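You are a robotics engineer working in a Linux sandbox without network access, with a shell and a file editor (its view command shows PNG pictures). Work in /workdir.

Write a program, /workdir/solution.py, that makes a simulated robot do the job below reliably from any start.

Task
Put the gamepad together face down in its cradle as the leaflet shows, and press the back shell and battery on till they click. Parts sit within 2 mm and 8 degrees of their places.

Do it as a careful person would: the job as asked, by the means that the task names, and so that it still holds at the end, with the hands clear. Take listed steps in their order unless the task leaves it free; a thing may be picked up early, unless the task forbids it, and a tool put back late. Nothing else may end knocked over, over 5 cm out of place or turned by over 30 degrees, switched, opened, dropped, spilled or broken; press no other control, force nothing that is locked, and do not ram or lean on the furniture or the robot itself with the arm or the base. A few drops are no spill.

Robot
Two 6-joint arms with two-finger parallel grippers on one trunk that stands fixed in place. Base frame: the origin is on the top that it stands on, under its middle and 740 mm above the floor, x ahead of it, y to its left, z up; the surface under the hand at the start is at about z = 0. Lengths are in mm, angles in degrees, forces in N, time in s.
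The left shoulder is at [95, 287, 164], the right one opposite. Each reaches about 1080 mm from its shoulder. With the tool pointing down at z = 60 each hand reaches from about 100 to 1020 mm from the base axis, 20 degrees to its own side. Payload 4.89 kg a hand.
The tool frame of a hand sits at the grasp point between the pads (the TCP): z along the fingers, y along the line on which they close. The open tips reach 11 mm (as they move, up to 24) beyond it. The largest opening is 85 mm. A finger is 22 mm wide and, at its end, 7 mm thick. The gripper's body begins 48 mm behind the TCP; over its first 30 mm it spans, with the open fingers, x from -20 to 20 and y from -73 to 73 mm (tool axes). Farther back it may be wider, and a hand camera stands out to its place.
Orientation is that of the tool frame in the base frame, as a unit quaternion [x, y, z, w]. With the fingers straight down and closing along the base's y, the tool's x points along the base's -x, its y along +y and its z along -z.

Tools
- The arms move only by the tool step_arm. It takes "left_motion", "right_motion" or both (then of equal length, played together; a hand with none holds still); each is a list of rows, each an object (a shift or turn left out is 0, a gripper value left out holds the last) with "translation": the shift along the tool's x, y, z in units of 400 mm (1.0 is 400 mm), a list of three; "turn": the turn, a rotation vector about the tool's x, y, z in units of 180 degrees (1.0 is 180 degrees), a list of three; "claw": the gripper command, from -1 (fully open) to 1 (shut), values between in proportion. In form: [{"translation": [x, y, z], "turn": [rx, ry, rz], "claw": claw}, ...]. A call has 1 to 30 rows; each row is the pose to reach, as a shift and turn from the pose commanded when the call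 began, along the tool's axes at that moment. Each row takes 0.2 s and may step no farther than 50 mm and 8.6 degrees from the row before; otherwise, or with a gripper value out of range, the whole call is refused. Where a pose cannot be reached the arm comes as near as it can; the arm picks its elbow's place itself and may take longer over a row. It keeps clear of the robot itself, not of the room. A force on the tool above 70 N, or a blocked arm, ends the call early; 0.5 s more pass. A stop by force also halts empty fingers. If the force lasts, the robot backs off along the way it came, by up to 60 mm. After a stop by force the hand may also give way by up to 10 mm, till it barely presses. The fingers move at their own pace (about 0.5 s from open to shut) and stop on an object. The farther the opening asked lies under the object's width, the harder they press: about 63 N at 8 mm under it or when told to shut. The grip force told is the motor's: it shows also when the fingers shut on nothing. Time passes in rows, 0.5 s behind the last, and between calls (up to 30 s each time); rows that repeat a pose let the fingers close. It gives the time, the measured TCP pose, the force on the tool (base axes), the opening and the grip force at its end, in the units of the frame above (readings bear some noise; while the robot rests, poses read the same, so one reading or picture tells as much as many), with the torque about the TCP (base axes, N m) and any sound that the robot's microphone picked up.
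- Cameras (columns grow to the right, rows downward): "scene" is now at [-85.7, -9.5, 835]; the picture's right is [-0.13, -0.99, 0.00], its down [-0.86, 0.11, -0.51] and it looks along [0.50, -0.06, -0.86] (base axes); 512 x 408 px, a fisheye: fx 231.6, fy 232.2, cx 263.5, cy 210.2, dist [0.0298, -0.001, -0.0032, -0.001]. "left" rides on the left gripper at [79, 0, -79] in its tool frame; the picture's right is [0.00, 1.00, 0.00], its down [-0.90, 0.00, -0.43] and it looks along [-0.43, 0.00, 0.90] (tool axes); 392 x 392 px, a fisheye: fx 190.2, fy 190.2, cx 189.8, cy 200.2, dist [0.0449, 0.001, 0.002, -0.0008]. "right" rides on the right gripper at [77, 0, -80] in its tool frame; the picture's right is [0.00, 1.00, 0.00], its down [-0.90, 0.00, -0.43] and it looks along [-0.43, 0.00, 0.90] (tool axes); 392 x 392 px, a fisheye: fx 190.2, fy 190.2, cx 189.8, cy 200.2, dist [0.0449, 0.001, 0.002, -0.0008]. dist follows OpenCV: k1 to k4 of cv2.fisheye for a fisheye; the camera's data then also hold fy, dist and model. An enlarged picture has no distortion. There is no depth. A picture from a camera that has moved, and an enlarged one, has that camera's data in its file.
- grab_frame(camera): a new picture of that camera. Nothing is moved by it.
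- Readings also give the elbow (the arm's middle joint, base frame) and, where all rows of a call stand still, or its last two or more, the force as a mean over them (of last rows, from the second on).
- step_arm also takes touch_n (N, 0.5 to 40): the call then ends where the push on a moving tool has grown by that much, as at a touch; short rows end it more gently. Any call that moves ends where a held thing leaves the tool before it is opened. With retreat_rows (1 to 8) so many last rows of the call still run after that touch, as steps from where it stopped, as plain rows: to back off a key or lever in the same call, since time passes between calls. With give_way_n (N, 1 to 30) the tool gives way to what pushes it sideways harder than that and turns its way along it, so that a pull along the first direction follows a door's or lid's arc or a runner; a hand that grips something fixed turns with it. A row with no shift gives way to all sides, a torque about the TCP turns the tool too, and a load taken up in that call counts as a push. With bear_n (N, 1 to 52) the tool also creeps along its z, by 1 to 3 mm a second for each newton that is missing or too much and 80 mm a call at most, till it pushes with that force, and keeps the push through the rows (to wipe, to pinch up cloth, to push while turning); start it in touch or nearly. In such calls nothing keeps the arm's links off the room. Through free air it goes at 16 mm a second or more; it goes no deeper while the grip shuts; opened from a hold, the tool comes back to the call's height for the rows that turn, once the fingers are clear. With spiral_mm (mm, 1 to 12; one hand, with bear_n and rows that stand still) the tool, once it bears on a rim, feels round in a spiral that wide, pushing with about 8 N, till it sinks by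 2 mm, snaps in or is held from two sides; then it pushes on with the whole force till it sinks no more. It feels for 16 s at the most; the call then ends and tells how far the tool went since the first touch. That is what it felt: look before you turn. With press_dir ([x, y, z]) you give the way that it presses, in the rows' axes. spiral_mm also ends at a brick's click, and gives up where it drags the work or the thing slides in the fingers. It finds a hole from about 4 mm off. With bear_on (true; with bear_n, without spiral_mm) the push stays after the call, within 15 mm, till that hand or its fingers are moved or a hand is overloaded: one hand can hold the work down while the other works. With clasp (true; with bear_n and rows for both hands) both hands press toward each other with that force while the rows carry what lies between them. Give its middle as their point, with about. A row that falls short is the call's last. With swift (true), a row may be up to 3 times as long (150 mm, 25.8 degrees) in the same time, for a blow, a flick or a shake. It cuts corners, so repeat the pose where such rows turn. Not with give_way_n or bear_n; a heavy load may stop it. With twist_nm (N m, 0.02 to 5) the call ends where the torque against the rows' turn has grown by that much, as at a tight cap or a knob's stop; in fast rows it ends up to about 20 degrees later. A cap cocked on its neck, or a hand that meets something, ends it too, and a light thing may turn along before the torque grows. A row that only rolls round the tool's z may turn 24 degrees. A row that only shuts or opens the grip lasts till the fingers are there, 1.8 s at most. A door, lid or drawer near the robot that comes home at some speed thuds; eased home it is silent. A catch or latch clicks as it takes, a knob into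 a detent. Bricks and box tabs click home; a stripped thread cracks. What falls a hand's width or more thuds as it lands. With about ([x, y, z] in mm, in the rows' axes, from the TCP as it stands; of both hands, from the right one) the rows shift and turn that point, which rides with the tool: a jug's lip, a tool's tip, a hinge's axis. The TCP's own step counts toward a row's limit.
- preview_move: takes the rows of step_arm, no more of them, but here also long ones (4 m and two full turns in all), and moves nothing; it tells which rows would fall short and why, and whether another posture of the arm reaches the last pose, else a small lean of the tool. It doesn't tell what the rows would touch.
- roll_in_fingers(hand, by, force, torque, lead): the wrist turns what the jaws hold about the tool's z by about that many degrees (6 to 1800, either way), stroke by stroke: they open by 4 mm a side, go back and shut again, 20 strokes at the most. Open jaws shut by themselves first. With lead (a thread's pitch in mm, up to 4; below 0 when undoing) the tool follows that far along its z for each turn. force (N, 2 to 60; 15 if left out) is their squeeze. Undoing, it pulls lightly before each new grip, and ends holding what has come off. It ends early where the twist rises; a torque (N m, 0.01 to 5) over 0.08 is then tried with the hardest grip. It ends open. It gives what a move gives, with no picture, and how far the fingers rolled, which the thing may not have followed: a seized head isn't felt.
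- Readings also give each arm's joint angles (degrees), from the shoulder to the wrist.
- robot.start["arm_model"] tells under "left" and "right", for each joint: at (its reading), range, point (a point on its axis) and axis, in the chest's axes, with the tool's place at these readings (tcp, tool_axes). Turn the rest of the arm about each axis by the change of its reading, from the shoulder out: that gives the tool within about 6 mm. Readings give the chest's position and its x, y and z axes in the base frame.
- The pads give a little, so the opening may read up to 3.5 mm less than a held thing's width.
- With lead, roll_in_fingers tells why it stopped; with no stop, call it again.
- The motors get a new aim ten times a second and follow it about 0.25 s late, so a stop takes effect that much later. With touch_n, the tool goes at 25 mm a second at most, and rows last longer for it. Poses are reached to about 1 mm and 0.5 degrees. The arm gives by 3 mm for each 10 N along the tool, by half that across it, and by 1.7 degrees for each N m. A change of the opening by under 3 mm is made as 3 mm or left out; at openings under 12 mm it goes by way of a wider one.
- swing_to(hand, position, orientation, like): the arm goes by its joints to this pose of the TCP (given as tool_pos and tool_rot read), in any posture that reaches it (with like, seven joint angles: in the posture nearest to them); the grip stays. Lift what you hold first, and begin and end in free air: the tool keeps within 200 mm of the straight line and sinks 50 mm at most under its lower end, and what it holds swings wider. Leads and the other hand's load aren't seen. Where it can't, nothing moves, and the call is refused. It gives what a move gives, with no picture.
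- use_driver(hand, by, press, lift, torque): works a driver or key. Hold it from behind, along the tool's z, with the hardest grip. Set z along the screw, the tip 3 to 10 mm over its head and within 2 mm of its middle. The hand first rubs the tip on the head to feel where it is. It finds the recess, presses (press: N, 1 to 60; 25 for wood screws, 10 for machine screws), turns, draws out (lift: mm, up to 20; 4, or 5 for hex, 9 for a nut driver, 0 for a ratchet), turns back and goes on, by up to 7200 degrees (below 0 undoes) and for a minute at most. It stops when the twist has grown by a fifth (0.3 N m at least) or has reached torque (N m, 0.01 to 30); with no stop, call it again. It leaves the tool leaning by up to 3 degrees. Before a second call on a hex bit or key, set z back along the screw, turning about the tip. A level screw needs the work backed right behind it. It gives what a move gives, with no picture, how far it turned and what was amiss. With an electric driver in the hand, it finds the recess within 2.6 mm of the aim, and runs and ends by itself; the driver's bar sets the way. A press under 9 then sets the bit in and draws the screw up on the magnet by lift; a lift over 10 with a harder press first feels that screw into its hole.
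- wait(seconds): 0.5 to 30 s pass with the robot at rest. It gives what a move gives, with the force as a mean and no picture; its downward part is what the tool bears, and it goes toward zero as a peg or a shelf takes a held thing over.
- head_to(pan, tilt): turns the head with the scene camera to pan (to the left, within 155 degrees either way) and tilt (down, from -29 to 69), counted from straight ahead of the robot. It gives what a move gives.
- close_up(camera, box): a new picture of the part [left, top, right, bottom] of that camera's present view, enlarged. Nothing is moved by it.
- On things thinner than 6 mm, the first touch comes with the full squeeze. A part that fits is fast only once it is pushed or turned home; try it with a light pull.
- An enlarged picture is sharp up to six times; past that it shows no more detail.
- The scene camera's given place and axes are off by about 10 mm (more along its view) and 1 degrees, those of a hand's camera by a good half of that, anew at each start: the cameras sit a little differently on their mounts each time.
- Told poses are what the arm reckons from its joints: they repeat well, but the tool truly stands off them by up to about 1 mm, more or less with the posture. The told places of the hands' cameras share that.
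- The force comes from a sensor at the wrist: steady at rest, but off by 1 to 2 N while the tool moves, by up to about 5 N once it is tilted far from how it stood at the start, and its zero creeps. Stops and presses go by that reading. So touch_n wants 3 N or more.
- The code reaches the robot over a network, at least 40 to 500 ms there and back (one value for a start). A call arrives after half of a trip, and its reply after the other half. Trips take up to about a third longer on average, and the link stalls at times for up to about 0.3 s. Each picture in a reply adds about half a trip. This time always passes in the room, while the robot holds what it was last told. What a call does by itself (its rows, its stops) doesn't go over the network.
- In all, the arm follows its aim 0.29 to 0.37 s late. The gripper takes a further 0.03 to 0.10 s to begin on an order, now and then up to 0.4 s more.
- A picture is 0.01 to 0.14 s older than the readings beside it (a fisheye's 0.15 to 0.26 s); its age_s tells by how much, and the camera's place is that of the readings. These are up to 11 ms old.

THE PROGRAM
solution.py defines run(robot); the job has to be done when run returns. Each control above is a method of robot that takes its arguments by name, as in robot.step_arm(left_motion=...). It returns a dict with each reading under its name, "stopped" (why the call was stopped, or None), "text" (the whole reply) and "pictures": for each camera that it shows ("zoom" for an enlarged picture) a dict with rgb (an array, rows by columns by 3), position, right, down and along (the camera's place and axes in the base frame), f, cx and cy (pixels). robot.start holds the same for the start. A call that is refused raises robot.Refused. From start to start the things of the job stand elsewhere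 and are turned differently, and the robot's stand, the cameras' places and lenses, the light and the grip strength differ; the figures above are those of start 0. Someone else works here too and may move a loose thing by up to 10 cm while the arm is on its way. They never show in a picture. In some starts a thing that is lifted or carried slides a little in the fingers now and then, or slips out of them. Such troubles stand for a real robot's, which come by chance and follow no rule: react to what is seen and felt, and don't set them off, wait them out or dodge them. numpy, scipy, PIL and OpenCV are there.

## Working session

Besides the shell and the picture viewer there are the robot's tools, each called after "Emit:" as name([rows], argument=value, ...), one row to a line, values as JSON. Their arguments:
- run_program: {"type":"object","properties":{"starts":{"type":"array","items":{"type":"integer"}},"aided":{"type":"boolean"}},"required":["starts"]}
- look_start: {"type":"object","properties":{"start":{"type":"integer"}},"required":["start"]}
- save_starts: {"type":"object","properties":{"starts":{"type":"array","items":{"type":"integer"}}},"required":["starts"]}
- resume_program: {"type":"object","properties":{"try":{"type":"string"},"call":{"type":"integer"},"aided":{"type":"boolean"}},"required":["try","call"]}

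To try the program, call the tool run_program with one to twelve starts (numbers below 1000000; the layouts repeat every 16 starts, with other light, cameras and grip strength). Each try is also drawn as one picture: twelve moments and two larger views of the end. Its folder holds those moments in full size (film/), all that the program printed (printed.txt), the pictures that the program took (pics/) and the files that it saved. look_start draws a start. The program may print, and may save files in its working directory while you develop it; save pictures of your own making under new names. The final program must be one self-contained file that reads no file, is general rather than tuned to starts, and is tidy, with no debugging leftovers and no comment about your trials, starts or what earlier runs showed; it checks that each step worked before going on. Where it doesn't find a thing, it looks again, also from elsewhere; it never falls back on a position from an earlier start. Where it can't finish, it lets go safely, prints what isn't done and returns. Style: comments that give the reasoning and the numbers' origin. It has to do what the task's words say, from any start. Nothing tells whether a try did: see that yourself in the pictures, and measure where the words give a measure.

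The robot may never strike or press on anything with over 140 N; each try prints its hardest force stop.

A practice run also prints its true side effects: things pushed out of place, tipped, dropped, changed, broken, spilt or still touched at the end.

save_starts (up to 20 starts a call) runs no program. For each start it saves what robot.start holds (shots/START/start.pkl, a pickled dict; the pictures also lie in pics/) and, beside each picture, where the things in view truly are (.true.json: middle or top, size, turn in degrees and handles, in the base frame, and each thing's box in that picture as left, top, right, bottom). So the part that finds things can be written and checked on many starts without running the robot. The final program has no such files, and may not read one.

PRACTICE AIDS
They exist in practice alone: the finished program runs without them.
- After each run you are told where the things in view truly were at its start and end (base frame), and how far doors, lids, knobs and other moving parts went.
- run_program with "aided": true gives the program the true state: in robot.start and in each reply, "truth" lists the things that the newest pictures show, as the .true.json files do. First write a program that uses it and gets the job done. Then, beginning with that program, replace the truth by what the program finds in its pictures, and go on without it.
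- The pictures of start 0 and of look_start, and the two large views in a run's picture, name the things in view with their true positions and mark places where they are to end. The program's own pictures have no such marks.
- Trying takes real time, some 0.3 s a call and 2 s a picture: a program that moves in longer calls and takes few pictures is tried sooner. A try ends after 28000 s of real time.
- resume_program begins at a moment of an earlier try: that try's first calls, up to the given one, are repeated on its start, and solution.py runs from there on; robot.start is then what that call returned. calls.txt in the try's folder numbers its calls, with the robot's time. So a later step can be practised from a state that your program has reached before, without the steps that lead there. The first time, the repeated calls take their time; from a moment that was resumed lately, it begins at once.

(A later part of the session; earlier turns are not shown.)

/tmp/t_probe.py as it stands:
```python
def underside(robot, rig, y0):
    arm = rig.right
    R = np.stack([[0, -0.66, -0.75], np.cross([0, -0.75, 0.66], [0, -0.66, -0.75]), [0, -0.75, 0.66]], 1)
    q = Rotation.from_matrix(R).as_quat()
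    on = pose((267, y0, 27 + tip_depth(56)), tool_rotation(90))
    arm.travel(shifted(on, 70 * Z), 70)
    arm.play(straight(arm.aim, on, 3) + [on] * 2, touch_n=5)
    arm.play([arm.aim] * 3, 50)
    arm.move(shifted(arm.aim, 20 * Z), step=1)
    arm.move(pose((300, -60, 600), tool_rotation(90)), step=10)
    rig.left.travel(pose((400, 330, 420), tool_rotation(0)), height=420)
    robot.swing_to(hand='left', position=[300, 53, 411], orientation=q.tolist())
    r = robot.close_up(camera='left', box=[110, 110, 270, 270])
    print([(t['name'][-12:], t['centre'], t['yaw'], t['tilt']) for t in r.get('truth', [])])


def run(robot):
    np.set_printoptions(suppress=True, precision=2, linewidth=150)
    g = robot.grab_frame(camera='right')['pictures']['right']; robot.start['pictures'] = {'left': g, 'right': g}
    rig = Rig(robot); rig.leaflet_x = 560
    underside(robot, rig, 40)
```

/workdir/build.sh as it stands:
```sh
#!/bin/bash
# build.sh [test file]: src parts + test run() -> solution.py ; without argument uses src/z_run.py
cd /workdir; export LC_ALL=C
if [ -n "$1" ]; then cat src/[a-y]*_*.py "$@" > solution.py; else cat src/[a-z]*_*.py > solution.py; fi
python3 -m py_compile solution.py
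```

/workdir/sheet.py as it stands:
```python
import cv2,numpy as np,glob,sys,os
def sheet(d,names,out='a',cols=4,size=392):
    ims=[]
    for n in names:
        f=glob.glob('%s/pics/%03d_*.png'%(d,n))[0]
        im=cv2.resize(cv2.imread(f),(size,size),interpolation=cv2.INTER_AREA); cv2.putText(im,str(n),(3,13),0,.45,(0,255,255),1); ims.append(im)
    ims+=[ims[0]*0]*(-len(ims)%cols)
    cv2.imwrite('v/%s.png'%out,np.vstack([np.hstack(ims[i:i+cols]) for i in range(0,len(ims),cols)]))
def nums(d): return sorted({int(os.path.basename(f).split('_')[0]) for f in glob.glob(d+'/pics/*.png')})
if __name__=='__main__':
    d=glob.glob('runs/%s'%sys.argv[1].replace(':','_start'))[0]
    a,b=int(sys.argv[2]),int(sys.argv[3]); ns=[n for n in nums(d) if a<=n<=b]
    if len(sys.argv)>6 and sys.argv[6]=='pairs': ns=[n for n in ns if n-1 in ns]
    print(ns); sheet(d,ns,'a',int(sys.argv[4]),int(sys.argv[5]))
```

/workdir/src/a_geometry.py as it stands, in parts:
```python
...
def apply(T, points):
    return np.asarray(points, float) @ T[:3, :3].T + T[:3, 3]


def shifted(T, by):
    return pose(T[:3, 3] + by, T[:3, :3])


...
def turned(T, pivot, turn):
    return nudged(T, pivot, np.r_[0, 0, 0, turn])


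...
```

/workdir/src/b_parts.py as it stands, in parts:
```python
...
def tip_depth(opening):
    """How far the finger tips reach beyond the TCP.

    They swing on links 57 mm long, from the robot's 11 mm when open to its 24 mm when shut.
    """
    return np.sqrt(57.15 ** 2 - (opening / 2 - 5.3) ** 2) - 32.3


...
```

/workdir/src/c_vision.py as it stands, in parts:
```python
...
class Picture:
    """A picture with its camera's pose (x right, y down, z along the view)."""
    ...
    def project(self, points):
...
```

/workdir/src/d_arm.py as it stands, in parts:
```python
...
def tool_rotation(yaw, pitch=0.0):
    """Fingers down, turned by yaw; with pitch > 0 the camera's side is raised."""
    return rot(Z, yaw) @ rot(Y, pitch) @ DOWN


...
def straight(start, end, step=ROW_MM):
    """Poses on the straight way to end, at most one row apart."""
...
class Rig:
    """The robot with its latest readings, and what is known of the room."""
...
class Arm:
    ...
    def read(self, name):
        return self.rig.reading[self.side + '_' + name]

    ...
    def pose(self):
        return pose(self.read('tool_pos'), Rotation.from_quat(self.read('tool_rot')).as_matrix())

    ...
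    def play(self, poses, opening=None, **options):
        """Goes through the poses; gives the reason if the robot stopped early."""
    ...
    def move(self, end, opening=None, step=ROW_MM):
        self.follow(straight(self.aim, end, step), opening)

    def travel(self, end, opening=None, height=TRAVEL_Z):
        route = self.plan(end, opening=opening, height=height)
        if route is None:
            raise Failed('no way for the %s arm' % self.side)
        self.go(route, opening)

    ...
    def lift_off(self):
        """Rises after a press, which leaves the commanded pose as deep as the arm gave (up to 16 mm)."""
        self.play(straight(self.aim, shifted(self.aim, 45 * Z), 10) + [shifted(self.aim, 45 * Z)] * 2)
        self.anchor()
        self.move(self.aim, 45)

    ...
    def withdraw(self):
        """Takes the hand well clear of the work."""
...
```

```bash
cd /workdir; awk 'NR>=660 && NR<=737 {printf "%s:%s(%.1f) ", $1, substr($4,1,4), $2-p} {p=$2}' runs/062_start112008/calls.txt | sed 's/ [0-9]*:\(swin\|prev\)([0-9.]*)//g'; echo; awk 'NR>=880 {printf "%s:%s(%.1f) ", $1, substr($4,1,4), $2-p} {p=$2}' runs/062_start112008/calls.txt | sed 's/ [0-9]*:\(swin\|prev\)([0-9.]*)//g'; python3 - <<'E'
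s=open('/tmp/t_probe.py').read()
a=s.index("    arm.move(pose((300, -60, 600)"); b=s.index("def run")
s=s[:a]+"""    arm.move(pose((327, -70, 450), tool_rotation(90)), step=15)
    end = turned(arm.aim, arm.aim[:3, 3], 88 * Y)
    arm.play(straight(arm.aim, end) + [end] * 2)
    p = robot.grab_frame(camera='scene')['pictures']['scene']
    P = Picture(p, pose(p['position'], np.stack([p['right'], p['down'], p['along']], 1)))
    u, v = P.project(apply(arm.pose, [[0, 0, 25]]))[0]
    r = robot.close_up(camera='scene', box=[int(u - 40), int(v - 34), int(u + 40), int(v + 34)])
    print([(t['name'][-12:], t['centre'], t['yaw'], t['tilt']) for t in r.get('truth', []) if 'strip' in t['name']])


"""+s[b:]
open('/tmp/t_probe.py','w').write(s)
E
./build.sh /tmp/t_probe.py; python3 sheet.py 062:112008 280 800 7 220 pairs
```

```text
660:step(1.3) 662:step(1.4) 663:step(1.6) 664:step(1.5) 665:step(1.4) 667:step(1.4) 668:step(3.4) 669:step(1.2) 670:step(2.4) 671:clos(0.1) 672:clos(0.2) 674:step(1.8) 675:clos(0.1) 676:clos(0.2) 678:step(2.6) 679:clos(0.1) 681:step(2.2) 682:clos(0.1) 684:step(2.6) 685:clos(0.1) 687:step(2.6) 689:clos(0.1) 690:step(5.3) 691:step(1.6) 692:step(2.2) 694:step(4.8) 695:step(2.2) 697:clos(0.2) 698:clos(0.2) 699:step(1.7) 700:step(2.0) 702:step(1.4) 703:step(3.0) 704:step(1.2) 705:step(2.2) 706:clos(0.1) 707:clos(0.2) 709:step(1.6) 710:step(2.9) 711:step(4.6) 712:step(1.6) 713:step(1.6) 714:step(1.6) 715:step(2.2) 717:step(1.6) 719:step(2.1) 720:clos(0.1) 722:step(2.2) 723:clos(0.1) 725:step(2.2) 726:clos(0.2) 728:step(2.2) 730:clos(0.1) 731:step(4.6) 732:step(1.6) 733:step(2.2) 735:step(2.4) 737:clos(0.2) 
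880:clos(0.2) 882:step(2.0) 884:clos(0.2) 885:step(4.6) 886:step(1.4) 887:step(2.2) 889:step(2.0) 891:clos(0.2) 892:clos(0.2) 893:step(1.4) 894:step(2.0) 896:step(1.4) 897:step(2.8) 898:step(1.4) 899:step(2.2) 900:clos(0.1) 901:clos(0.2) 903:step(1.4) 904:step(2.5) 905:step(4.6) 906:step(1.6) 907:step(1.6) 908:step(2.3) 910:step(1.8) 911:step(1.0) 913:step(3.6) [300, 315, 338, 348, 371, 380, 405, 435, 460, 469, 491, 500, 522, 531, 581, 590, 594, 598, 638, 648, 669, 678, 682, 704, 723, 728, 750, 759, 791]
```

Emit:
resume_program(try="062_start112008", call=913, aided=true)

```text
start 112008: the program ran to its end; ended at 1525 s after 12 calls; force stops 0; side effects: gp front is still touched; gp rear is still touched; picture: runs/076_start112008/film.png
truly, at the start (base frame, mm): gamepad face shell middle [406.0, 223.0, 26.0], turned 80.0 degrees; cross key middle [141.0, 188.0, 6.0], turned 174.0 degrees; orange gamepad button middle [44.0, 155.0, 6.0], turned 29.0 degrees; green gamepad button middle [174.0, 353.0, 6.0], turned -88.0 degrees; pink gamepad button middle [118.0, 100.0, 6.0], turned -84.0 degrees; blue gamepad button middle [62.0, 63.0, 6.0], turned 133.0 degrees; white gamepad button middle [133.0, 28.0, 6.0], turned -53.0 degrees; menu key strip middle [212.0, 173.0, 16.0], turned 160.0 degrees; shoulder key middle [320.0, 354.0, 5.0], turned 151.0 degrees; shoulder key middle [260.0, 271.0, 15.0], turned -112.0 degrees; small vibration motor middle [273.0, 186.0, 19.0], turned 151.0 degrees; small vibration motor middle [163.0, 243.0, 9.0], turned -174.0 degrees; rubber contact pad middle [228.0, -95.0, 21.0], turned -90.0 degrees; rubber contact pad middle [228.0, -160.0, 21.0], turned -90.0 degrees; gamepad circuit board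 middle [300.0, -160.0, 23.0], turned -90.0 degrees; gamepad back shell middle [417.0, -103.0, 19.0], turned 93.0 degrees
truly, at the end (base frame, mm): gamepad face shell middle [311.0, -68.0, 461.0], turned -90.0 degrees; cross key middle [305.0, -116.0, 455.0], turned -90.0 degrees; orange gamepad button middle [306.0, -20.0, 442.0], turned 91.0 degrees; green gamepad button middle [305.0, -7.0, 455.0], turned 105.0 degrees; pink gamepad button middle [305.0, -20.0, 467.0], turned 77.0 degrees; blue gamepad button middle [305.0, -32.0, 455.0], turned -89.0 degrees; white gamepad button middle [305.0, -68.0, 443.0], turned -76.0 degrees; menu key strip middle [304.0, -67.0, 466.0], turned 84.0 degrees; shoulder key middle [310.0, -108.0, 424.0], turned -90.0 degrees; shoulder key middle [310.0, -28.0, 424.0], turned -90.0 degrees; gamepad back shell middle [321.0, -68.0, 462.0], turned -90.0 degrees; clip-on battery middle [333.0, -68.0, 450.0], turned 90.0 degrees
[('nu key strip', [304.0, -67.0, 467.0], 84.0, 86)]
```

View /workdir/v/a.png

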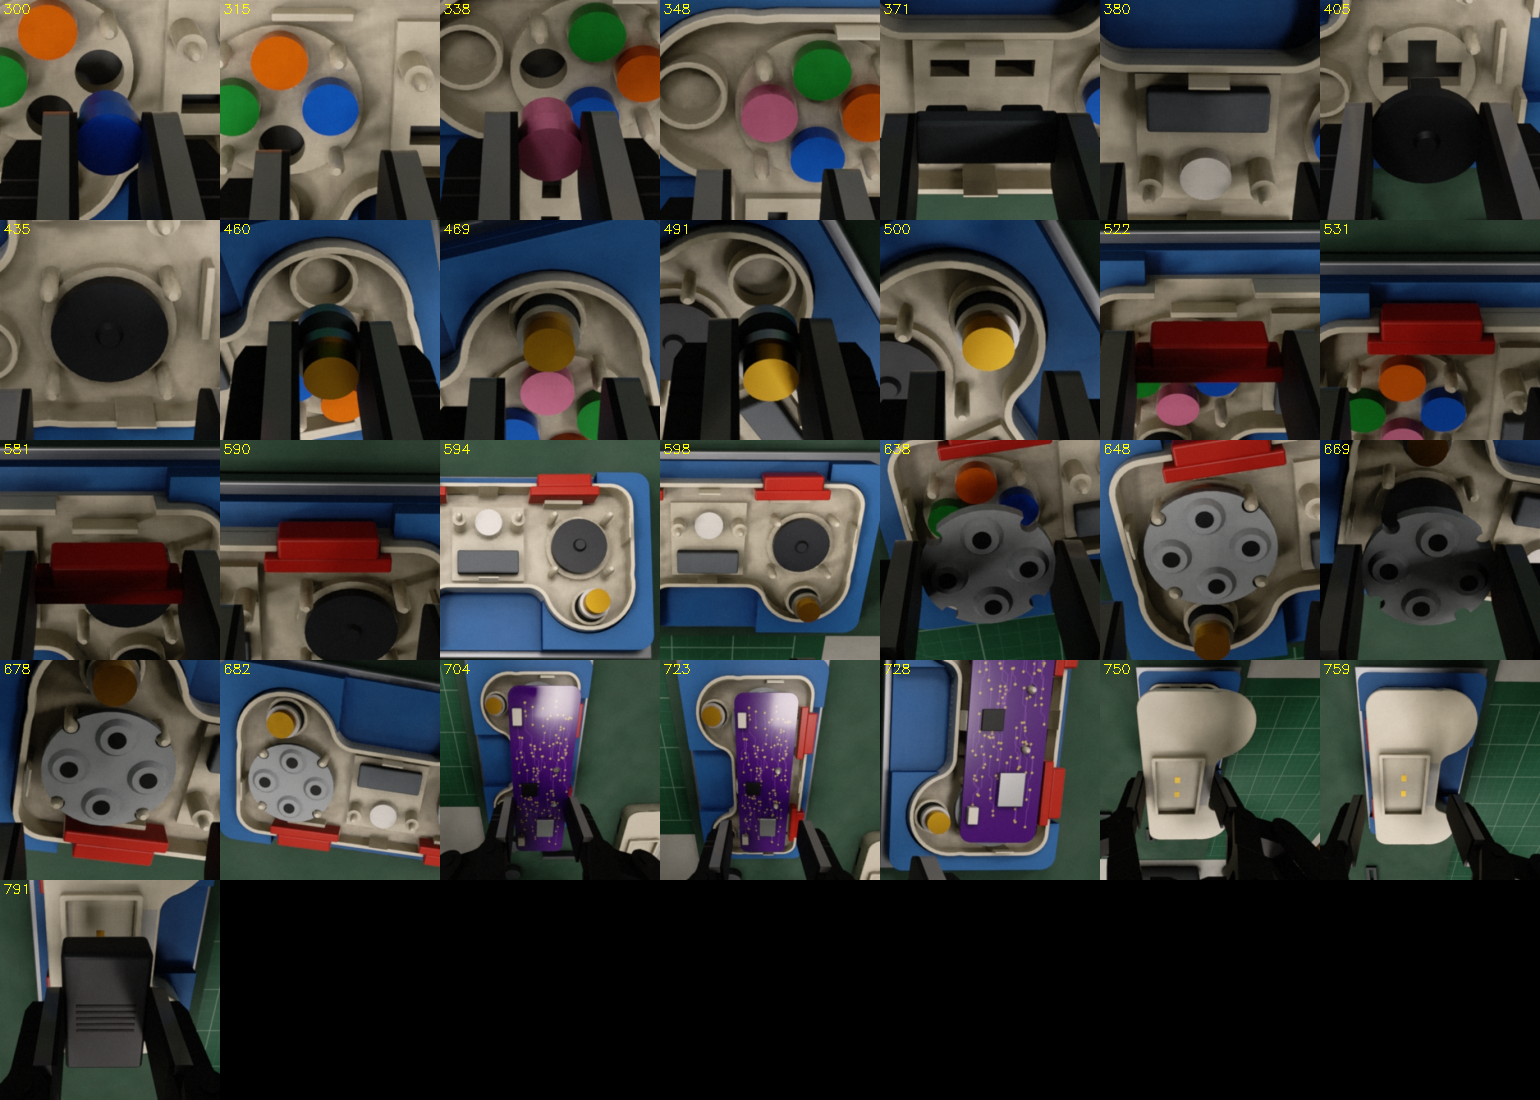

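```bash
cd /workdir && cp $(ls runs/076_start112008/pics/*zoom.png | tail -1) v/a.png; cat > solution.py <<'E'
def run(robot):
    for r in (robot.start, robot.grab_frame(camera='scene')):
        print([(t['name'][-12:], t['centre'], t['yaw'], t['tilt']) for t in r.get('truth', []) if any(w in t['name'] for w in ('strip', 'circuit', 'back'))])
E
```

```text
(no output)
```

View /workdir/v/a.png

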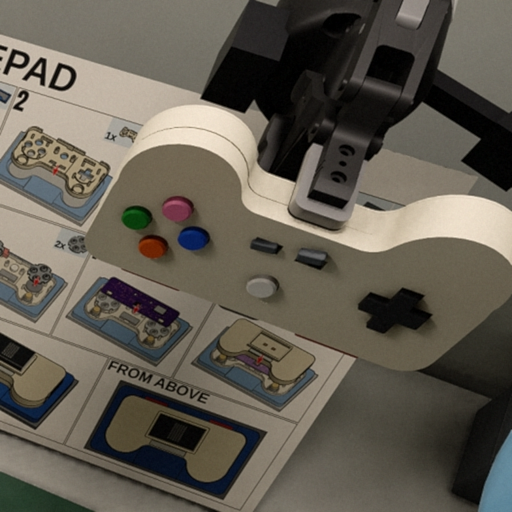

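Emit:
resume_program(try="062_start112008", call=713, aided=true)

```text
start 112008: the program ran to its end; ended at 1208 s after 1 calls; force stops 0; side effects: gp rear is still touched; picture: runs/077_start112008/film.png
truly, at the start (base frame, mm): gamepad face shell middle [406.0, 223.0, 26.0], turned 80.0 degrees; cross key middle [141.0, 188.0, 6.0], turned 174.0 degrees; orange gamepad button middle [44.0, 155.0, 6.0], turned 29.0 degrees; green gamepad button middle [174.0, 353.0, 6.0], turned -88.0 degrees; pink gamepad button middle [118.0, 100.0, 6.0], turned -84.0 degrees; blue gamepad button middle [62.0, 63.0, 6.0], turned 133.0 degrees; white gamepad button middle [133.0, 28.0, 6.0], turned -53.0 degrees; menu key strip middle [212.0, 173.0, 16.0], turned 160.0 degrees; shoulder key middle [320.0, 354.0, 5.0], turned 151.0 degrees; shoulder key middle [260.0, 271.0, 15.0], turned -112.0 degrees; small vibration motor middle [273.0, 186.0, 19.0], turned 151.0 degrees; small vibration motor middle [163.0, 243.0, 9.0], turned -174.0 degrees; rubber contact pad middle [228.0, -95.0, 21.0], turned -90.0 degrees; rubber contact pad middle [228.0, -160.0, 21.0], turned -90.0 degrees; gamepad circuit board middle [300.0, -160.0, 23.0], turned -90.0 degrees; gamepad back shell middle [417.0, -103.0, 19.0], turned 93.0 degrees
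truly, at the end (base frame, mm): gamepad face shell middle [256.0, 40.0, 33.0], turned -90.0 degrees; green gamepad button middle [261.0, 101.0, 26.0], turned 175.0 degrees; menu key strip middle [252.0, 40.0, 27.0], turned 90.0 degrees; shoulder key middle [293.0, 1.0, 30.0], turned -89.0 degrees; shoulder key middle [292.0, 80.0, 30.0], turned -90.0 degrees; small vibration motor middle [229.0, -13.0, 34.0], turned -105.0 degrees; small vibration motor middle [229.0, 93.0, 34.0], turned -39.0 degrees; gamepad back shell middle [256.0, 40.0, 43.0], turned -90.0 degrees; clip-on battery middle [413.0, 90.0, 17.0], turned 97.0 degrees; gamepad cradle middle [255.0, 40.0, 20.0], turned -90.0 degrees; gamepad kit board middle [320.0, 40.0, 10.0], turned -90.0 degrees; gamepad leaflet middle [589.0, -22.0, 133.0], turned -87.0 degrees; duster middle [298.0, 485.0, 23.0], its own corners [[286.0, 573.0, 25.0], [280.0, 487.0, 5.0], [259.0, 429.0, 10.0], [378.0, 486.0, 6.0]], 19% lying open; rag tub middle [290.0, 485.0, 20.0], turned -90.0 degrees
[('nu key strip', [252.0, 40.0, 27.0], 90.0, 0), ('ircuit board', [263.0, 40.0, 41.0], -90.0, 2), ('d back shell', [256.0, 40.0, 43.0], -90.0, 0)]
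[('nu key strip', [252.0, 40.0, 27.0], 90.0, 0), ('ircuit board', [263.0, 40.0, 41.0], -90.0, 2), ('d back shell', [256.0, 40.0, 43.0], -90.0, 0)]
```

Emit:
resume_program(try="062_start112008", call=717, aided=true)

```text
start 112008: the program ran to its end; ended at 1214 s after 1 calls; force stops 0; side effects: none; picture: runs/078_start112008/film.png
truly, at the start (base frame, mm): gamepad face shell middle [406.0, 223.0, 26.0], turned 80.0 degrees; cross key middle [141.0, 188.0, 6.0], turned 174.0 degrees; orange gamepad button middle [44.0, 155.0, 6.0], turned 29.0 degrees; green gamepad button middle [174.0, 353.0, 6.0], turned -88.0 degrees; pink gamepad button middle [118.0, 100.0, 6.0], turned -84.0 degrees; blue gamepad button middle [62.0, 63.0, 6.0], turned 133.0 degrees; white gamepad button middle [133.0, 28.0, 6.0], turned -53.0 degrees; menu key strip middle [212.0, 173.0, 16.0], turned 160.0 degrees; shoulder key middle [320.0, 354.0, 5.0], turned 151.0 degrees; shoulder key middle [260.0, 271.0, 15.0], turned -112.0 degrees; small vibration motor middle [273.0, 186.0, 19.0], turned 151.0 degrees; small vibration motor middle [163.0, 243.0, 9.0], turned -174.0 degrees; rubber contact pad middle [228.0, -95.0, 21.0], turned -90.0 degrees; rubber contact pad middle [228.0, -160.0, 21.0], turned -90.0 degrees; gamepad circuit board middle [300.0, -160.0, 23.0], turned -90.0 degrees; gamepad back shell middle [417.0, -103.0, 19.0], turned 93.0 degrees
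truly, at the end (base frame, mm): gamepad face shell middle [255.0, 40.0, 33.0], turned -90.0 degrees; shoulder key middle [293.0, 1.0, 30.0], turned -89.0 degrees; gamepad back shell middle [255.0, 40.0, 42.0], turned -89.0 degrees; clip-on battery middle [413.0, 90.0, 17.0], turned 97.0 degrees; gamepad cradle middle [255.0, 40.0, 20.0], turned -90.0 degrees; gamepad kit board middle [320.0, 40.0, 10.0], turned -90.0 degrees; gamepad leaflet middle [589.0, -22.0, 133.0], turned -87.0 degrees
[('d back shell', [255.0, 40.0, 42.0], -89.0, 0)]
[('d back shell', [255.0, 40.0, 42.0], -89.0, 0)]
```

Emit:
resume_program(try="062_start112008", call=904, aided=true)

```text
start 112008: the program ran to its end; ended at 1496 s after 1 calls; force stops 0; side effects: gp battery is still touched; picture: runs/079_start112008/film.png
truly, at the start (base frame, mm): gamepad face shell middle [406.0, 223.0, 26.0], turned 80.0 degrees; cross key middle [141.0, 188.0, 6.0], turned 174.0 degrees; orange gamepad button middle [44.0, 155.0, 6.0], turned 29.0 degrees; green gamepad button middle [174.0, 353.0, 6.0], turned -88.0 degrees; pink gamepad button middle [118.0, 100.0, 6.0], turned -84.0 degrees; blue gamepad button middle [62.0, 63.0, 6.0], turned 133.0 degrees; white gamepad button middle [133.0, 28.0, 6.0], turned -53.0 degrees; menu key strip middle [212.0, 173.0, 16.0], turned 160.0 degrees; shoulder key middle [320.0, 354.0, 5.0], turned 151.0 degrees; shoulder key middle [260.0, 271.0, 15.0], turned -112.0 degrees; small vibration motor middle [273.0, 186.0, 19.0], turned 151.0 degrees; small vibration motor middle [163.0, 243.0, 9.0], turned -174.0 degrees; rubber contact pad middle [228.0, -95.0, 21.0], turned -90.0 degrees; rubber contact pad middle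 [228.0, -160.0, 21.0], turned -90.0 degrees; gamepad circuit board middle [300.0, -160.0, 23.0], turned -90.0 degrees; gamepad back shell middle [417.0, -103.0, 19.0], turned 93.0 degrees
truly, at the end (base frame, mm): gamepad face shell middle [256.0, 41.0, 33.0], turned -90.0 degrees; shoulder key middle [293.0, 1.0, 30.0], turned -90.0 degrees; shoulder key middle [293.0, 81.0, 30.0], turned -90.0 degrees; gamepad back shell middle [256.0, 41.0, 42.0], turned -90.0 degrees; clip-on battery middle [268.0, 41.0, 56.0], turned 90.0 degrees; gamepad cradle middle [255.0, 40.0, 20.0], turned -90.0 degrees; gamepad kit board middle [320.0, 40.0, 10.0], turned -90.0 degrees; gamepad leaflet middle [589.0, -22.0, 133.0], turned -87.0 degrees; duster middle [298.0, 485.0, 23.0], its own corners [[286.0, 573.0, 25.0], [280.0, 487.0, 5.0], [259.0, 429.0, 10.0], [378.0, 486.0, 6.0]], 19% lying open
[('d back shell', [256.0, 41.0, 42.0], -90.0, 0)]
[('d back shell', [256.0, 41.0, 42.0], -90.0, 0)]
```

```bash
cd /workdir && ./build.sh /tmp/t_probe.py
```

```text
(no output)
```

Emit:
resume_program(try="062_start112008", call=717, aided=true)

```text
start 112008: the program ran to its end; ended at 1241 s after 12 calls; force stops 0; side effects: gp front is still touched; gp rear is still touched; picture: runs/080_start112008/film.png
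truly, at the start (base frame, mm): gamepad face shell middle [406.0, 223.0, 26.0], turned 80.0 degrees; cross key middle [141.0, 188.0, 6.0], turned 174.0 degrees; orange gamepad button middle [44.0, 155.0, 6.0], turned 29.0 degrees; green gamepad button middle [174.0, 353.0, 6.0], turned -88.0 degrees; pink gamepad button middle [118.0, 100.0, 6.0], turned -84.0 degrees; blue gamepad button middle [62.0, 63.0, 6.0], turned 133.0 degrees; white gamepad button middle [133.0, 28.0, 6.0], turned -53.0 degrees; menu key strip middle [212.0, 173.0, 16.0], turned 160.0 degrees; shoulder key middle [320.0, 354.0, 5.0], turned 151.0 degrees; shoulder key middle [260.0, 271.0, 15.0], turned -112.0 degrees; small vibration motor middle [273.0, 186.0, 19.0], turned 151.0 degrees; small vibration motor middle [163.0, 243.0, 9.0], turned -174.0 degrees; rubber contact pad middle [228.0, -95.0, 21.0], turned -90.0 degrees; rubber contact pad middle [228.0, -160.0, 21.0], turned -90.0 degrees; gamepad circuit board middle [300.0, -160.0, 23.0], turned -90.0 degrees; gamepad back shell middle [417.0, -103.0, 19.0], turned 93.0 degrees
truly, at the end (base frame, mm): gamepad face shell middle [311.0, -70.0, 461.0], turned -90.0 degrees; cross key middle [305.0, -118.0, 454.0], turned -90.0 degrees; orange gamepad button middle [305.0, -22.0, 442.0], turned 90.0 degrees; green gamepad button middle [305.0, -9.0, 454.0], turned -98.0 degrees; pink gamepad button middle [304.0, -22.0, 467.0], turned -81.0 degrees; blue gamepad button middle [305.0, -35.0, 454.0], turned -87.0 degrees; white gamepad button middle [305.0, -70.0, 442.0], turned 80.0 degrees; menu key strip middle [305.0, -70.0, 463.0], turned 90.0 degrees; shoulder key middle [310.0, -110.0, 423.0], turned -90.0 degrees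; shoulder key middle [310.0, -30.0, 423.0], turned -90.0 degrees; gamepad back shell middle [320.0, -70.0, 461.0], turned -90.0 degrees; clip-on battery middle [413.0, 90.0, 17.0], turned 97.0 degrees
[('nu key strip', [305.0, -70.0, 463.0], 90.0, 88)]
```

Emit:
resume_program(try="062_start112008", call=905, aided=true)

```text
start 112008: the program ran to its end; ended at 1528 s after 12 calls; force stops 0; side effects: gp front is still touched; gp rear is still touched; picture: runs/081_start112008/film.png
truly, at the start (base frame, mm): gamepad face shell middle [406.0, 223.0, 26.0], turned 80.0 degrees; cross key middle [141.0, 188.0, 6.0], turned 174.0 degrees; orange gamepad button middle [44.0, 155.0, 6.0], turned 29.0 degrees; green gamepad button middle [174.0, 353.0, 6.0], turned -88.0 degrees; pink gamepad button middle [118.0, 100.0, 6.0], turned -84.0 degrees; blue gamepad button middle [62.0, 63.0, 6.0], turned 133.0 degrees; white gamepad button middle [133.0, 28.0, 6.0], turned -53.0 degrees; menu key strip middle [212.0, 173.0, 16.0], turned 160.0 degrees; shoulder key middle [320.0, 354.0, 5.0], turned 151.0 degrees; shoulder key middle [260.0, 271.0, 15.0], turned -112.0 degrees; small vibration motor middle [273.0, 186.0, 19.0], turned 151.0 degrees; small vibration motor middle [163.0, 243.0, 9.0], turned -174.0 degrees; rubber contact pad middle [228.0, -95.0, 21.0], turned -90.0 degrees; rubber contact pad middle [228.0, -160.0, 21.0], turned -90.0 degrees; gamepad circuit board middle [300.0, -160.0, 23.0], turned -90.0 degrees; gamepad back shell middle [417.0, -103.0, 19.0], turned 93.0 degrees
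truly, at the end (base frame, mm): gamepad face shell middle [313.0, -69.0, 460.0], turned -90.0 degrees; cross key middle [307.0, -117.0, 454.0], turned -90.0 degrees; orange gamepad button middle [307.0, -21.0, 441.0], turned 91.0 degrees; green gamepad button middle [307.0, -8.0, 453.0], turned 105.0 degrees; pink gamepad button middle [306.0, -21.0, 466.0], turned 78.0 degrees; blue gamepad button middle [307.0, -33.0, 453.0], turned -88.0 degrees; white gamepad button middle [311.0, -69.0, 441.0], turned -107.0 degrees; menu key strip middle [307.0, -69.0, 463.0], turned 90.0 degrees; shoulder key middle [312.0, -109.0, 423.0], turned -90.0 degrees; shoulder key middle [312.0, -29.0, 422.0], turned -90.0 degrees; gamepad back shell middle [322.0, -69.0, 461.0], turned -90.0 degrees; clip-on battery middle [336.0, -69.0, 449.0], turned 90.0 degrees; gamepad leaflet middle [589.0, -22.0, 133.0], turned -87.0 degrees
[('nu key strip', [307.0, -68.0, 463.0], 90.0, 88)]
```

```bash
cd /workdir; cat > /tmp/t_lib.py <<'E'
def tell(robot, what, cam='scene'):
    r = robot.grab_frame(camera=cam)
    print(what, [(t['name'][-9:], t['centre'], t['yaw'], t['tilt']) for t in r.get('truth', []) if any(w in t['name'] for w in ('strip', 'motor', 'green', 'battery'))])


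def begin(robot):
    np.set_printoptions(suppress=True, precision=2, linewidth=150)
    g = robot.grab_frame(camera='right')['pictures']['right']; robot.start['pictures'] = {'left': g, 'right': g}
    rig = Rig(robot); rig.leaflet_x = 560
    return rig, rig.right


def raise_it(robot, rig, y0):
    arm = rig.right
    on = pose((267, y0, 27 + tip_depth(56)), tool_rotation(90))
    arm.travel(shifted(on, 70 * Z), 70)
    arm.play(straight(arm.aim, on, 3) + [on] * 2, touch_n=5)
    arm.play([arm.aim] * 3, 50)
    arm.move(shifted(arm.aim, 20 * Z), step=1)
    arm.move(pose((300, -60, 600), tool_rotation(90)), step=10)
    tell(robot, 'high')

E
cat > /tmp/t_probe.py <<'E'
def run(robot):
    rig, arm = begin(robot)
    for push in (13, 26, 39, 52):
        if not rig.snaps:
            arm.play([arm.aim] * 4, bear_n=push)
            print(push, rig.snaps, arm.pose[:3, 3], arm.force, rig.reading['text'].partition('heard:')[2])
    arm.lift_off()
    arm.withdraw()
    tell(robot, 'away')
    raise_it(robot, rig, 40)
E
./build.sh /tmp/t_lib.py /tmp/t_probe.py
```

```text
(no output)
```

Emit:
resume_program(try="062_start112008", call=905, aided=true)

```text
start 112008: the program ran to its end; ended at 1545 s after 19 calls; force stops 0; side effects: gp front is still touched; gp rear is still touched; picture: runs/082_start112008/film.png
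truly, at the start (base frame, mm): gamepad face shell middle [406.0, 223.0, 26.0], turned 80.0 degrees; cross key middle [141.0, 188.0, 6.0], turned 174.0 degrees; orange gamepad button middle [44.0, 155.0, 6.0], turned 29.0 degrees; green gamepad button middle [174.0, 353.0, 6.0], turned -88.0 degrees; pink gamepad button middle [118.0, 100.0, 6.0], turned -84.0 degrees; blue gamepad button middle [62.0, 63.0, 6.0], turned 133.0 degrees; white gamepad button middle [133.0, 28.0, 6.0], turned -53.0 degrees; menu key strip middle [212.0, 173.0, 16.0], turned 160.0 degrees; shoulder key middle [320.0, 354.0, 5.0], turned 151.0 degrees; shoulder key middle [260.0, 271.0, 15.0], turned -112.0 degrees; small vibration motor middle [273.0, 186.0, 19.0], turned 151.0 degrees; small vibration motor middle [163.0, 243.0, 9.0], turned -174.0 degrees; rubber contact pad middle [228.0, -95.0, 21.0], turned -90.0 degrees; rubber contact pad middle [228.0, -160.0, 21.0], turned -90.0 degrees; gamepad circuit board middle [300.0, -160.0, 23.0], turned -90.0 degrees; gamepad back shell middle [417.0, -103.0, 19.0], turned 93.0 degrees
truly, at the end (base frame, mm): gamepad face shell middle [289.0, -61.0, 585.0], turned -90.0 degrees; shoulder key middle [326.0, -100.0, 583.0], turned -90.0 degrees; gamepad back shell middle [289.0, -61.0, 594.0], turned -90.0 degrees; clip-on battery middle [300.0, -61.0, 607.0], turned 90.0 degrees
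13 0 [268.3  42.1  86.1] [-0.7 -2.1 12. ] 
26 1 [268.1  41.7  85.1] [-4.4 -6.3 25.8]  snap
away [('n battery', [268.0, 40.0, 55.0], 90.0, 0)]
high [('n battery', [301.0, -61.0, 607.0], 90.0, 0)]
```

```bash
cd /workdir && python3 - <<'E'
s=open('/tmp/t_lib.py').read()
a=s.index("    arm.move(pose((300, -60, 600)")
s=s[:a]+"""    arm.move(pose((300, -100, 760), tool_rotation(90)), step=15)
    end = turned(arm.aim, arm.aim[:3, 3], 38 * Y)
    arm.play(straight(arm.aim, end) + [end] * 2)
    robot.head_to(pan=-12, tilt=12)
    p = robot.grab_frame(camera='scene')['pictures']['scene']
    P = Picture(p, pose(p['position'], np.stack([p['right'], p['down'], p['along']], 1)))
    u, v = P.project(apply(arm.pose, [[0, 0, 25]]))[0]
    r = robot.close_up(camera='scene', box=[int(u - 40), int(v - 34), int(u + 40), int(v + 34)])
    print('UNDER', [(t['name'][-12:], t['centre'], t['yaw'], t['tilt']) for t in r.get('truth', []) if 'strip' in t['name'] or 'white' in t['name']])

"""
open('/tmp/t_lib.py','w').write(s)
E
cat > /tmp/t_probe.py <<'E'
def run(robot):
    rig, arm = begin(robot)
    raise_it(robot, rig, -10)
E
./build.sh /tmp/t_lib.py /tmp/t_probe.py
```

```text
(no output)
```

Emit:
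resume_program(try="062_start256009", call=680, aided=true)

```text
start 256009: the program crashed; ended at 1111 s after 10 calls; force stops 0; side effects: gp front is still touched; gp rear is still touched; picture: runs/083_start256009/film.png
truly, at the start (base frame, mm): gamepad face shell middle [393.0, 176.0, 26.0], turned 89.0 degrees; orange gamepad button middle [314.0, 236.0, 16.0], turned -147.0 degrees; pink gamepad button middle [309.0, 274.0, 16.0], turned -122.0 degrees; blue gamepad button middle [159.0, 52.0, 6.0], turned 101.0 degrees; menu key strip middle [199.0, 303.0, 6.0], turned 24.0 degrees; shoulder key middle [176.0, 176.0, 5.0], turned 91.0 degrees; shoulder key middle [214.0, 182.0, 15.0], turned -33.0 degrees; small vibration motor middle [260.0, 303.0, 9.0], turned 7.0 degrees; rubber contact pad middle [228.0, -145.0, 21.0], turned -90.0 degrees; rubber contact pad middle [228.0, -210.0, 21.0], turned -90.0 degrees; gamepad circuit board middle [300.0, -210.0, 23.0], turned -90.0 degrees; gamepad back shell middle [395.0, -210.0, 19.0], turned -90.0 degrees; clip-on battery middle [371.0, 26.0, 17.0], turned -147.0 degrees; hinges case middle [657.0, -515.0, 32.0], turned -95.0 degrees; gamepad leaflet middle [597.0, -7.0, 133.0], turned -83.0 degrees; fuses case middle [667.0, 342.0, 32.0], turned -92.0 degrees
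truly, at the end (base frame, mm): gamepad face shell middle [285.0, -88.0, 673.0], turned -90.0 degrees; orange gamepad button middle [304.0, -41.0, 667.0], turned -143.0 degrees; pink gamepad button middle [279.0, -40.0, 667.0], turned 52.0 degrees; blue gamepad button middle [291.0, -53.0, 667.0], turned -51.0 degrees; menu key strip middle [283.0, -89.0, 667.0], turned 89.0 degrees; shoulder key middle [322.0, -129.0, 670.0], turned -90.0 degrees; shoulder key middle [323.0, -48.0, 671.0], turned -90.0 degrees; small vibration motor middle [259.0, -36.0, 674.0], turned -97.0 degrees; rubber contact pad middle [291.0, -136.0, 675.0], turned 90.0 degrees; rubber contact pad middle [291.0, -41.0, 675.0], turned 90.0 degrees; gamepad circuit board middle [292.0, -89.0, 681.0], turned -89.0 degrees; gamepad back shell middle [285.0, -89.0, 682.0], turned -90.0 degrees; clip-on battery middle [297.0, -89.0, 695.0], turned -90.0 degrees
Traceback (most recent call last):
  File "solution.py", line 2566, in run
    raise_it(robot, rig, -10)
    ~~~~~~~~^^^^^^^^^^^^^^^^^
  File "solution.py", line 2554, in raise_it
    arm.move(pose((300, -100, 760), tool_rotation(90)), step=15)
    ~~~~~~~~^^^^^^^^^^^^^^^^^^^^^^^^^^^^^^^^^^^^^^^^^^^^^^^^^^^^
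  File "solution.py", line 1307, in move
    self.follow(straight(self.aim, end, step), opening)
    ~~~~~~~~~~~^^^^^^^^^^^^^^^^^^^^^^^^^^^^^^^^^^^^^^^^
  File "solution.py", line 1300, in follow
    raise Failed('the %s arm fell short of its aim' % self.side)
<run_path>.Failed: the right arm fell short of its aim
```

```bash
cd /workdir; python3 - <<'E'
s=open('/tmp/t_lib.py').read()
s=s.replace("arm.move(pose((300, -100, 760), tool_rotation(90)), step=15)","arm.move(pose((320, -80, 570), tool_rotation(90)), step=10)").replace("38 * Y","58 * Y").replace("tilt=12","tilt=30")
s=s.replace("arm.play(straight(arm.aim, end) + [end] * 2)","arm.play([turned(arm.aim, arm.aim[:3, 3], a * Y) for a in np.linspace(0, 58, 20)] + [end] * 2)")
open('/tmp/t_lib.py','w').write(s)
E
cat > /tmp/t_probe.py <<'E'
def run(robot):
    rig, arm = begin(robot)
    for push in (13, 26, 39, 52):
        if not rig.snaps:
            arm.play([arm.aim] * 4, bear_n=push)
            print(push, rig.snaps, arm.pose[:3, 3], arm.force, rig.reading['text'].partition('heard:')[2])
    arm.lift_off()
    raise_it(robot, rig, 40)
E
./build.sh /tmp/t_lib.py /tmp/t_probe.py
```

```text
(no output)
```

Emit:
resume_program(try="062_start112008", call=905, aided=true)

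```text
start 112008: the program ran to its end; ended at 1545 s after 19 calls; force stops 0; side effects: gp front is still touched; gp rear is still touched; picture: runs/084_start112008/film.png
truly, at the start (base frame, mm): gamepad face shell middle [406.0, 223.0, 26.0], turned 80.0 degrees; cross key middle [141.0, 188.0, 6.0], turned 174.0 degrees; orange gamepad button middle [44.0, 155.0, 6.0], turned 29.0 degrees; green gamepad button middle [174.0, 353.0, 6.0], turned -88.0 degrees; pink gamepad button middle [118.0, 100.0, 6.0], turned -84.0 degrees; blue gamepad button middle [62.0, 63.0, 6.0], turned 133.0 degrees; white gamepad button middle [133.0, 28.0, 6.0], turned -53.0 degrees; menu key strip middle [212.0, 173.0, 16.0], turned 160.0 degrees; shoulder key middle [320.0, 354.0, 5.0], turned 151.0 degrees; shoulder key middle [260.0, 271.0, 15.0], turned -112.0 degrees; small vibration motor middle [273.0, 186.0, 19.0], turned 151.0 degrees; small vibration motor middle [163.0, 243.0, 9.0], turned -174.0 degrees; rubber contact pad middle [228.0, -95.0, 21.0], turned -90.0 degrees; rubber contact pad middle [228.0, -160.0, 21.0], turned -90.0 degrees; gamepad circuit board middle [300.0, -160.0, 23.0], turned -90.0 degrees; gamepad back shell middle [417.0, -103.0, 19.0], turned 93.0 degrees
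truly, at the end (base frame, mm): gamepad face shell middle [301.0, -80.0, 572.0], turned -90.0 degrees; cross key middle [299.0, -129.0, 563.0], turned -90.0 degrees; orange gamepad button middle [306.0, -32.0, 552.0], turned 108.0 degrees; green gamepad button middle [299.0, -20.0, 563.0], turned 165.0 degrees; pink gamepad button middle [293.0, -32.0, 573.0], turned 17.0 degrees; blue gamepad button middle [299.0, -45.0, 563.0], turned -69.0 degrees; white gamepad button middle [305.0, -80.0, 553.0], turned -6.0 degrees; menu key strip middle [295.0, -80.0, 571.0], turned 90.0 degrees; shoulder key middle [319.0, -120.0, 538.0], turned -90.0 degrees; gamepad back shell middle [309.0, -81.0, 577.0], turned -90.0 degrees; clip-on battery middle [326.0, -80.0, 573.0], turned 90.0 degrees
13 0 [268.3  42.1  86.1] [-0.9 -2.1 11.9] 
26 1 [268.1  41.7  85.1] [-4.6 -6.2 25.6]  snap
UNDER [('mepad button', [305.0, -80.0, 553.0], -6.0, 58), ('nu key strip', [295.0, -80.0, 571.0], 90.0, 58)]
```

```bash
cd /workdir; cp /tmp/t_lib.py .; for d in runs/05[23]_* runs/058*; do echo "${d:5:16} $(grep -A1 'HEARD  snap' $d/log.txt | grep press | sed 's/^\[ *[0-9]*\] press//' | tr -s ' ' | tr '\n' '|')"; done; for d in runs/062_* runs/057_*; do echo "${d:5} $(awk '{d=$2-p; p=$2; if ($4=="step_arm" && d>4.3 && d<4.8 && NR>500) {n=NR; s=s" ["} else if (n && NR-n<=5 && $4=="step_arm") s=s sprintf(" %.1f",d)} END {print substr(s,length(s)-90)}' $d/calls.txt)"; done
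```

```text
052_start1007  39.0 [ 0.04 0.04 -1.05] [-7.7 -9.9 38.7] None| 13.0 [ 0.16 0.37 -0.61] [-1.8 -3.1 12. ] None|
052_start1008  39.0 [-0.32 0.33 -1.15] [-7.5 -6.4 37. ] None| 26.0 [-0.17 0.15 -0.52] [-4.4 -5.6 27.1] None|
052_start20003  39.0 [ 0.3 0.29 -0.84] [ -3. -10.1 38.8] None| 13.0 [ 0.3 0.4 -0.41] [-1.4 -3.7 12.5] None|
052_start2001 
052_start300004  39.0 [-0.08 0.32 -0.88] [-6.6 -8.8 37.5] None| 26.0 [-0.08 0.93 -0.57] [-4.7 -2.5 24.5] None|
052_start30006  39.0 [ 0.62 0.33 -1.56] [-6.2 -5.3 38.8] None| 26.0 [ 0.44 -0.13 -0.36] [-6.9 -4. 27.5] None|
052_start4005 
052_start50008  39.0 [ 0.54 -0.06 -1.23] [-5.5 -8.6 37.2] None| 13.0 [-0.16 0.02 -0.54] [-1. -3.7 11.4] None|
052_start600010  26.0 [-0.01 0.35 -0.79] [-5.4 -6.6 27.3] None| 13.0 [ 0.52 0. -0.57] [-1.5 -2.8 11. ] None|
052_start7003  39.0 [ 0.37 -0.36 -0.88] [-7.2 -6.9 38.2] None| 13.0 [ 0.33 -0.06 -0.43] [-2.4 -2.8 10.8] None|
052_start80013  26.0 [ 0.4 0.25 -1.61] [-1.9 -5. 24.5] None| 13.0 [ 0.58 0.12 -1.13] [-2.6 -3. 12. ] None|
052_start900014  39.0 [-0.18 0.39 -1.68] [-11.4 -6.5 40.3] None| 13.0 [-0.21 0.11 -0.7 ] [-3.3 -3.9 11.2] None|
053_start100005  39.0 [ 0.83 0.11 -1.33] [-5.3 -5.7 39.9] None| 13.0 [ 0.17 -0.43 -0.69] [-3. -3.7 12.7] None|
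053_start12011  39.0 [-0.24 -0. -1.28] [-7.1 -7.7 36.4] None| 13.0 [ 0.29 -0.24 -0.2 ] [-1.1 -1.5 11.9] None|
053_start210002  26.0 [-0.02 0.37 -0.29] [-6.7 -3. 24. ] None| 26.0 [0.26 0.16 0.2 ] [-4.1 -3.8 25.9] None|
053_start320007  39.0 [ 0.71 1.01 -1.27] [-4.6 -5.1 38.2] None| 13.0 [-0.29 -0.15 -0.77] [-1.8 -2.7 10.9] None|
053_start3215  26.0 [ 0.16 0.36 -0.97] [-4.6 -3.4 24.5] None| 13.0 [-0.1 -0.29 -0.56] [-2.9 -2.4 11.6] None|
053_start430009  26.0 [0.22 0.52 0.14] [-3.4 -3.9 26.5] None|
053_start446  39.0 [-0.06 0.48 -1.04] [-8. -5.6 38.1] None| 13.0 [ 0.12 -0.47 -0.1 ] [-3.2 -1.8 12.8] None|
053_start540012  26.0 [ 0.09 0.48 -0.88] [-2.7 -4.8 24.2] None| 13.0 [ 0. 0.21 -0.36] [-2.2 -2.5 11.3] None|
053_start650001  39.0 [ 0.02 0.34 -0.98] [-8.1 -6.5 40.5] None| 13.0 [ 0.16 -0.33 -0.03] [-0.3 -2.2 11.1] None|
053_start760006  39.0 [-0.09 0.69 -1.23] [-6.7 -2.8 37.2] None| 26.0 [ 0.07 0.25 -0.59] [-5.1 -4.4 26.1] None|
053_start870000  26.0 [-0.17 0.36 -1. ] [-5. -4.9 26. ] None| 26.0 [-0.33 -0.02 -0.62] [-4.3 -4.8 24.8] None|
053_start980004  39.0 [ 0.44 0.68 -0.97] [-6.1 -9.4 39.1] None| 26.0 [ 0.4 0.38 -0.44] [-3.6 -6. 24.9] None|
058_start160000  39.0 [ 0.45 0.41 -0.51] [-5.9 -9.2 38.5]| 13.0 [0.61 0.51 0.6 ] [-0.7 -1.5 8.3]|
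062_start112008 2.4 [ 1.6 2.4 4.0 [ 2.2 1.7 [ 1.6 1.6 1.6 2.2 [ 1.6 2.2 2.4 [ 1.4 2.2 2.0 [ 1.6 1.6 2.3 1.8
062_start128010  [ 2.3 1.3 [ 1.5 2.1 2.4 [ 1.5 1.4 2.1 1.7 [ 1.3 2.3 2.5 [ 1.4 1.6 2.0 1.6
062_start144013 
062_start176001  [ 1.7 2.4 2.8 [ 2.8 [ 1.8 1.7 1.8 2.4 [ 1.8 1.8 2.3 1.8
062_start192002 4 2.2 4.2 [ 1.6 1.4 2.0 2.2 [ 1.4 2.1 2.6 [ 1.6 1.5 1.6 2.2 [ 1.4 2.2 2.5 [ 1.6 2.2 1.8 1.0
062_start208004 8 [ 5.3 4.1 1.3 [ [ 1.2 1.6 [ 1.5 2.1 2.6 [ 1.6 1.5 1.5 2.1 [ 1.4 2.3 2.3 [ 1.6 1.5 2.1 1.8
062_start224005 2 2.2 [ 5.4 3.8 [ 2.2 [ 4.0 [ 1.4 2.2 2.6 [ 1.6 1.7 2.2 1.8 [ 1.4 2.2 2.2 [ 1.7 1.6 2.2 1.6
062_start240006 1.2 [ 5.5 1.9 [ [ 3.7 [ 1.3 2.1 [ 2.5 1.3 [ 1.7 2.1 2.4 [ 1.5 1.5 1.5 2.1 [ 1.5 2.1 1.5 0.9
062_start256009  [ 2.1 1.2 [ 2.2 1.2 [ 1.5 2.1 2.6 [ 1.6 1.5 1.5 2.2 [ 1.4 2.1 3.0 [ 1.5 2.2 1.7 1.0
062_start272011 1.8 2.3 5.0 [ 1.6 2.4 5.0 2.5 [ [ 1.7 1.8 [ 1.7 1.8 2.4 1.7 [ 1.6 2.4 2.6 [ 1.8 2.4 2.0 1.2
062_start64015 3 4.9 4.9 [ 1.5 2.3 4.3 [ 1.7 1.7 1.7 2.4 [ 1.5 1.8 1.5 1.5 [ 1.5 2.3 2.1 [ 1.7 1.7 2.3 1.9
062_start96003 2 [ 2.5 1.3 [ 1.5 2.2 4.8 2.0 [ 2.5 1.5 [ 3.9 2.4 [ 1.6 2.2 4.0 [ 1.3 2.2 2.6 [ 1.4 3.0 3.8
057_start160000 6 2.2 2.6 [ 1.6 1.6 1.6 2.2 [ 1.6 2.2 2.5 [ 2.3 1.0 1.9 [ 1.4 2.2 4.8 2.4 [ 1.6 2.2 1.8 0.9
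057_start48007  [ [ 1.4 2.3 2.5 [ 1.4 2.3 4.1 [ 1.7 1.6 1.7 2.3 [ 1.5 2.3 3.3 [ 1.6 2.3 1.8 1.1
```

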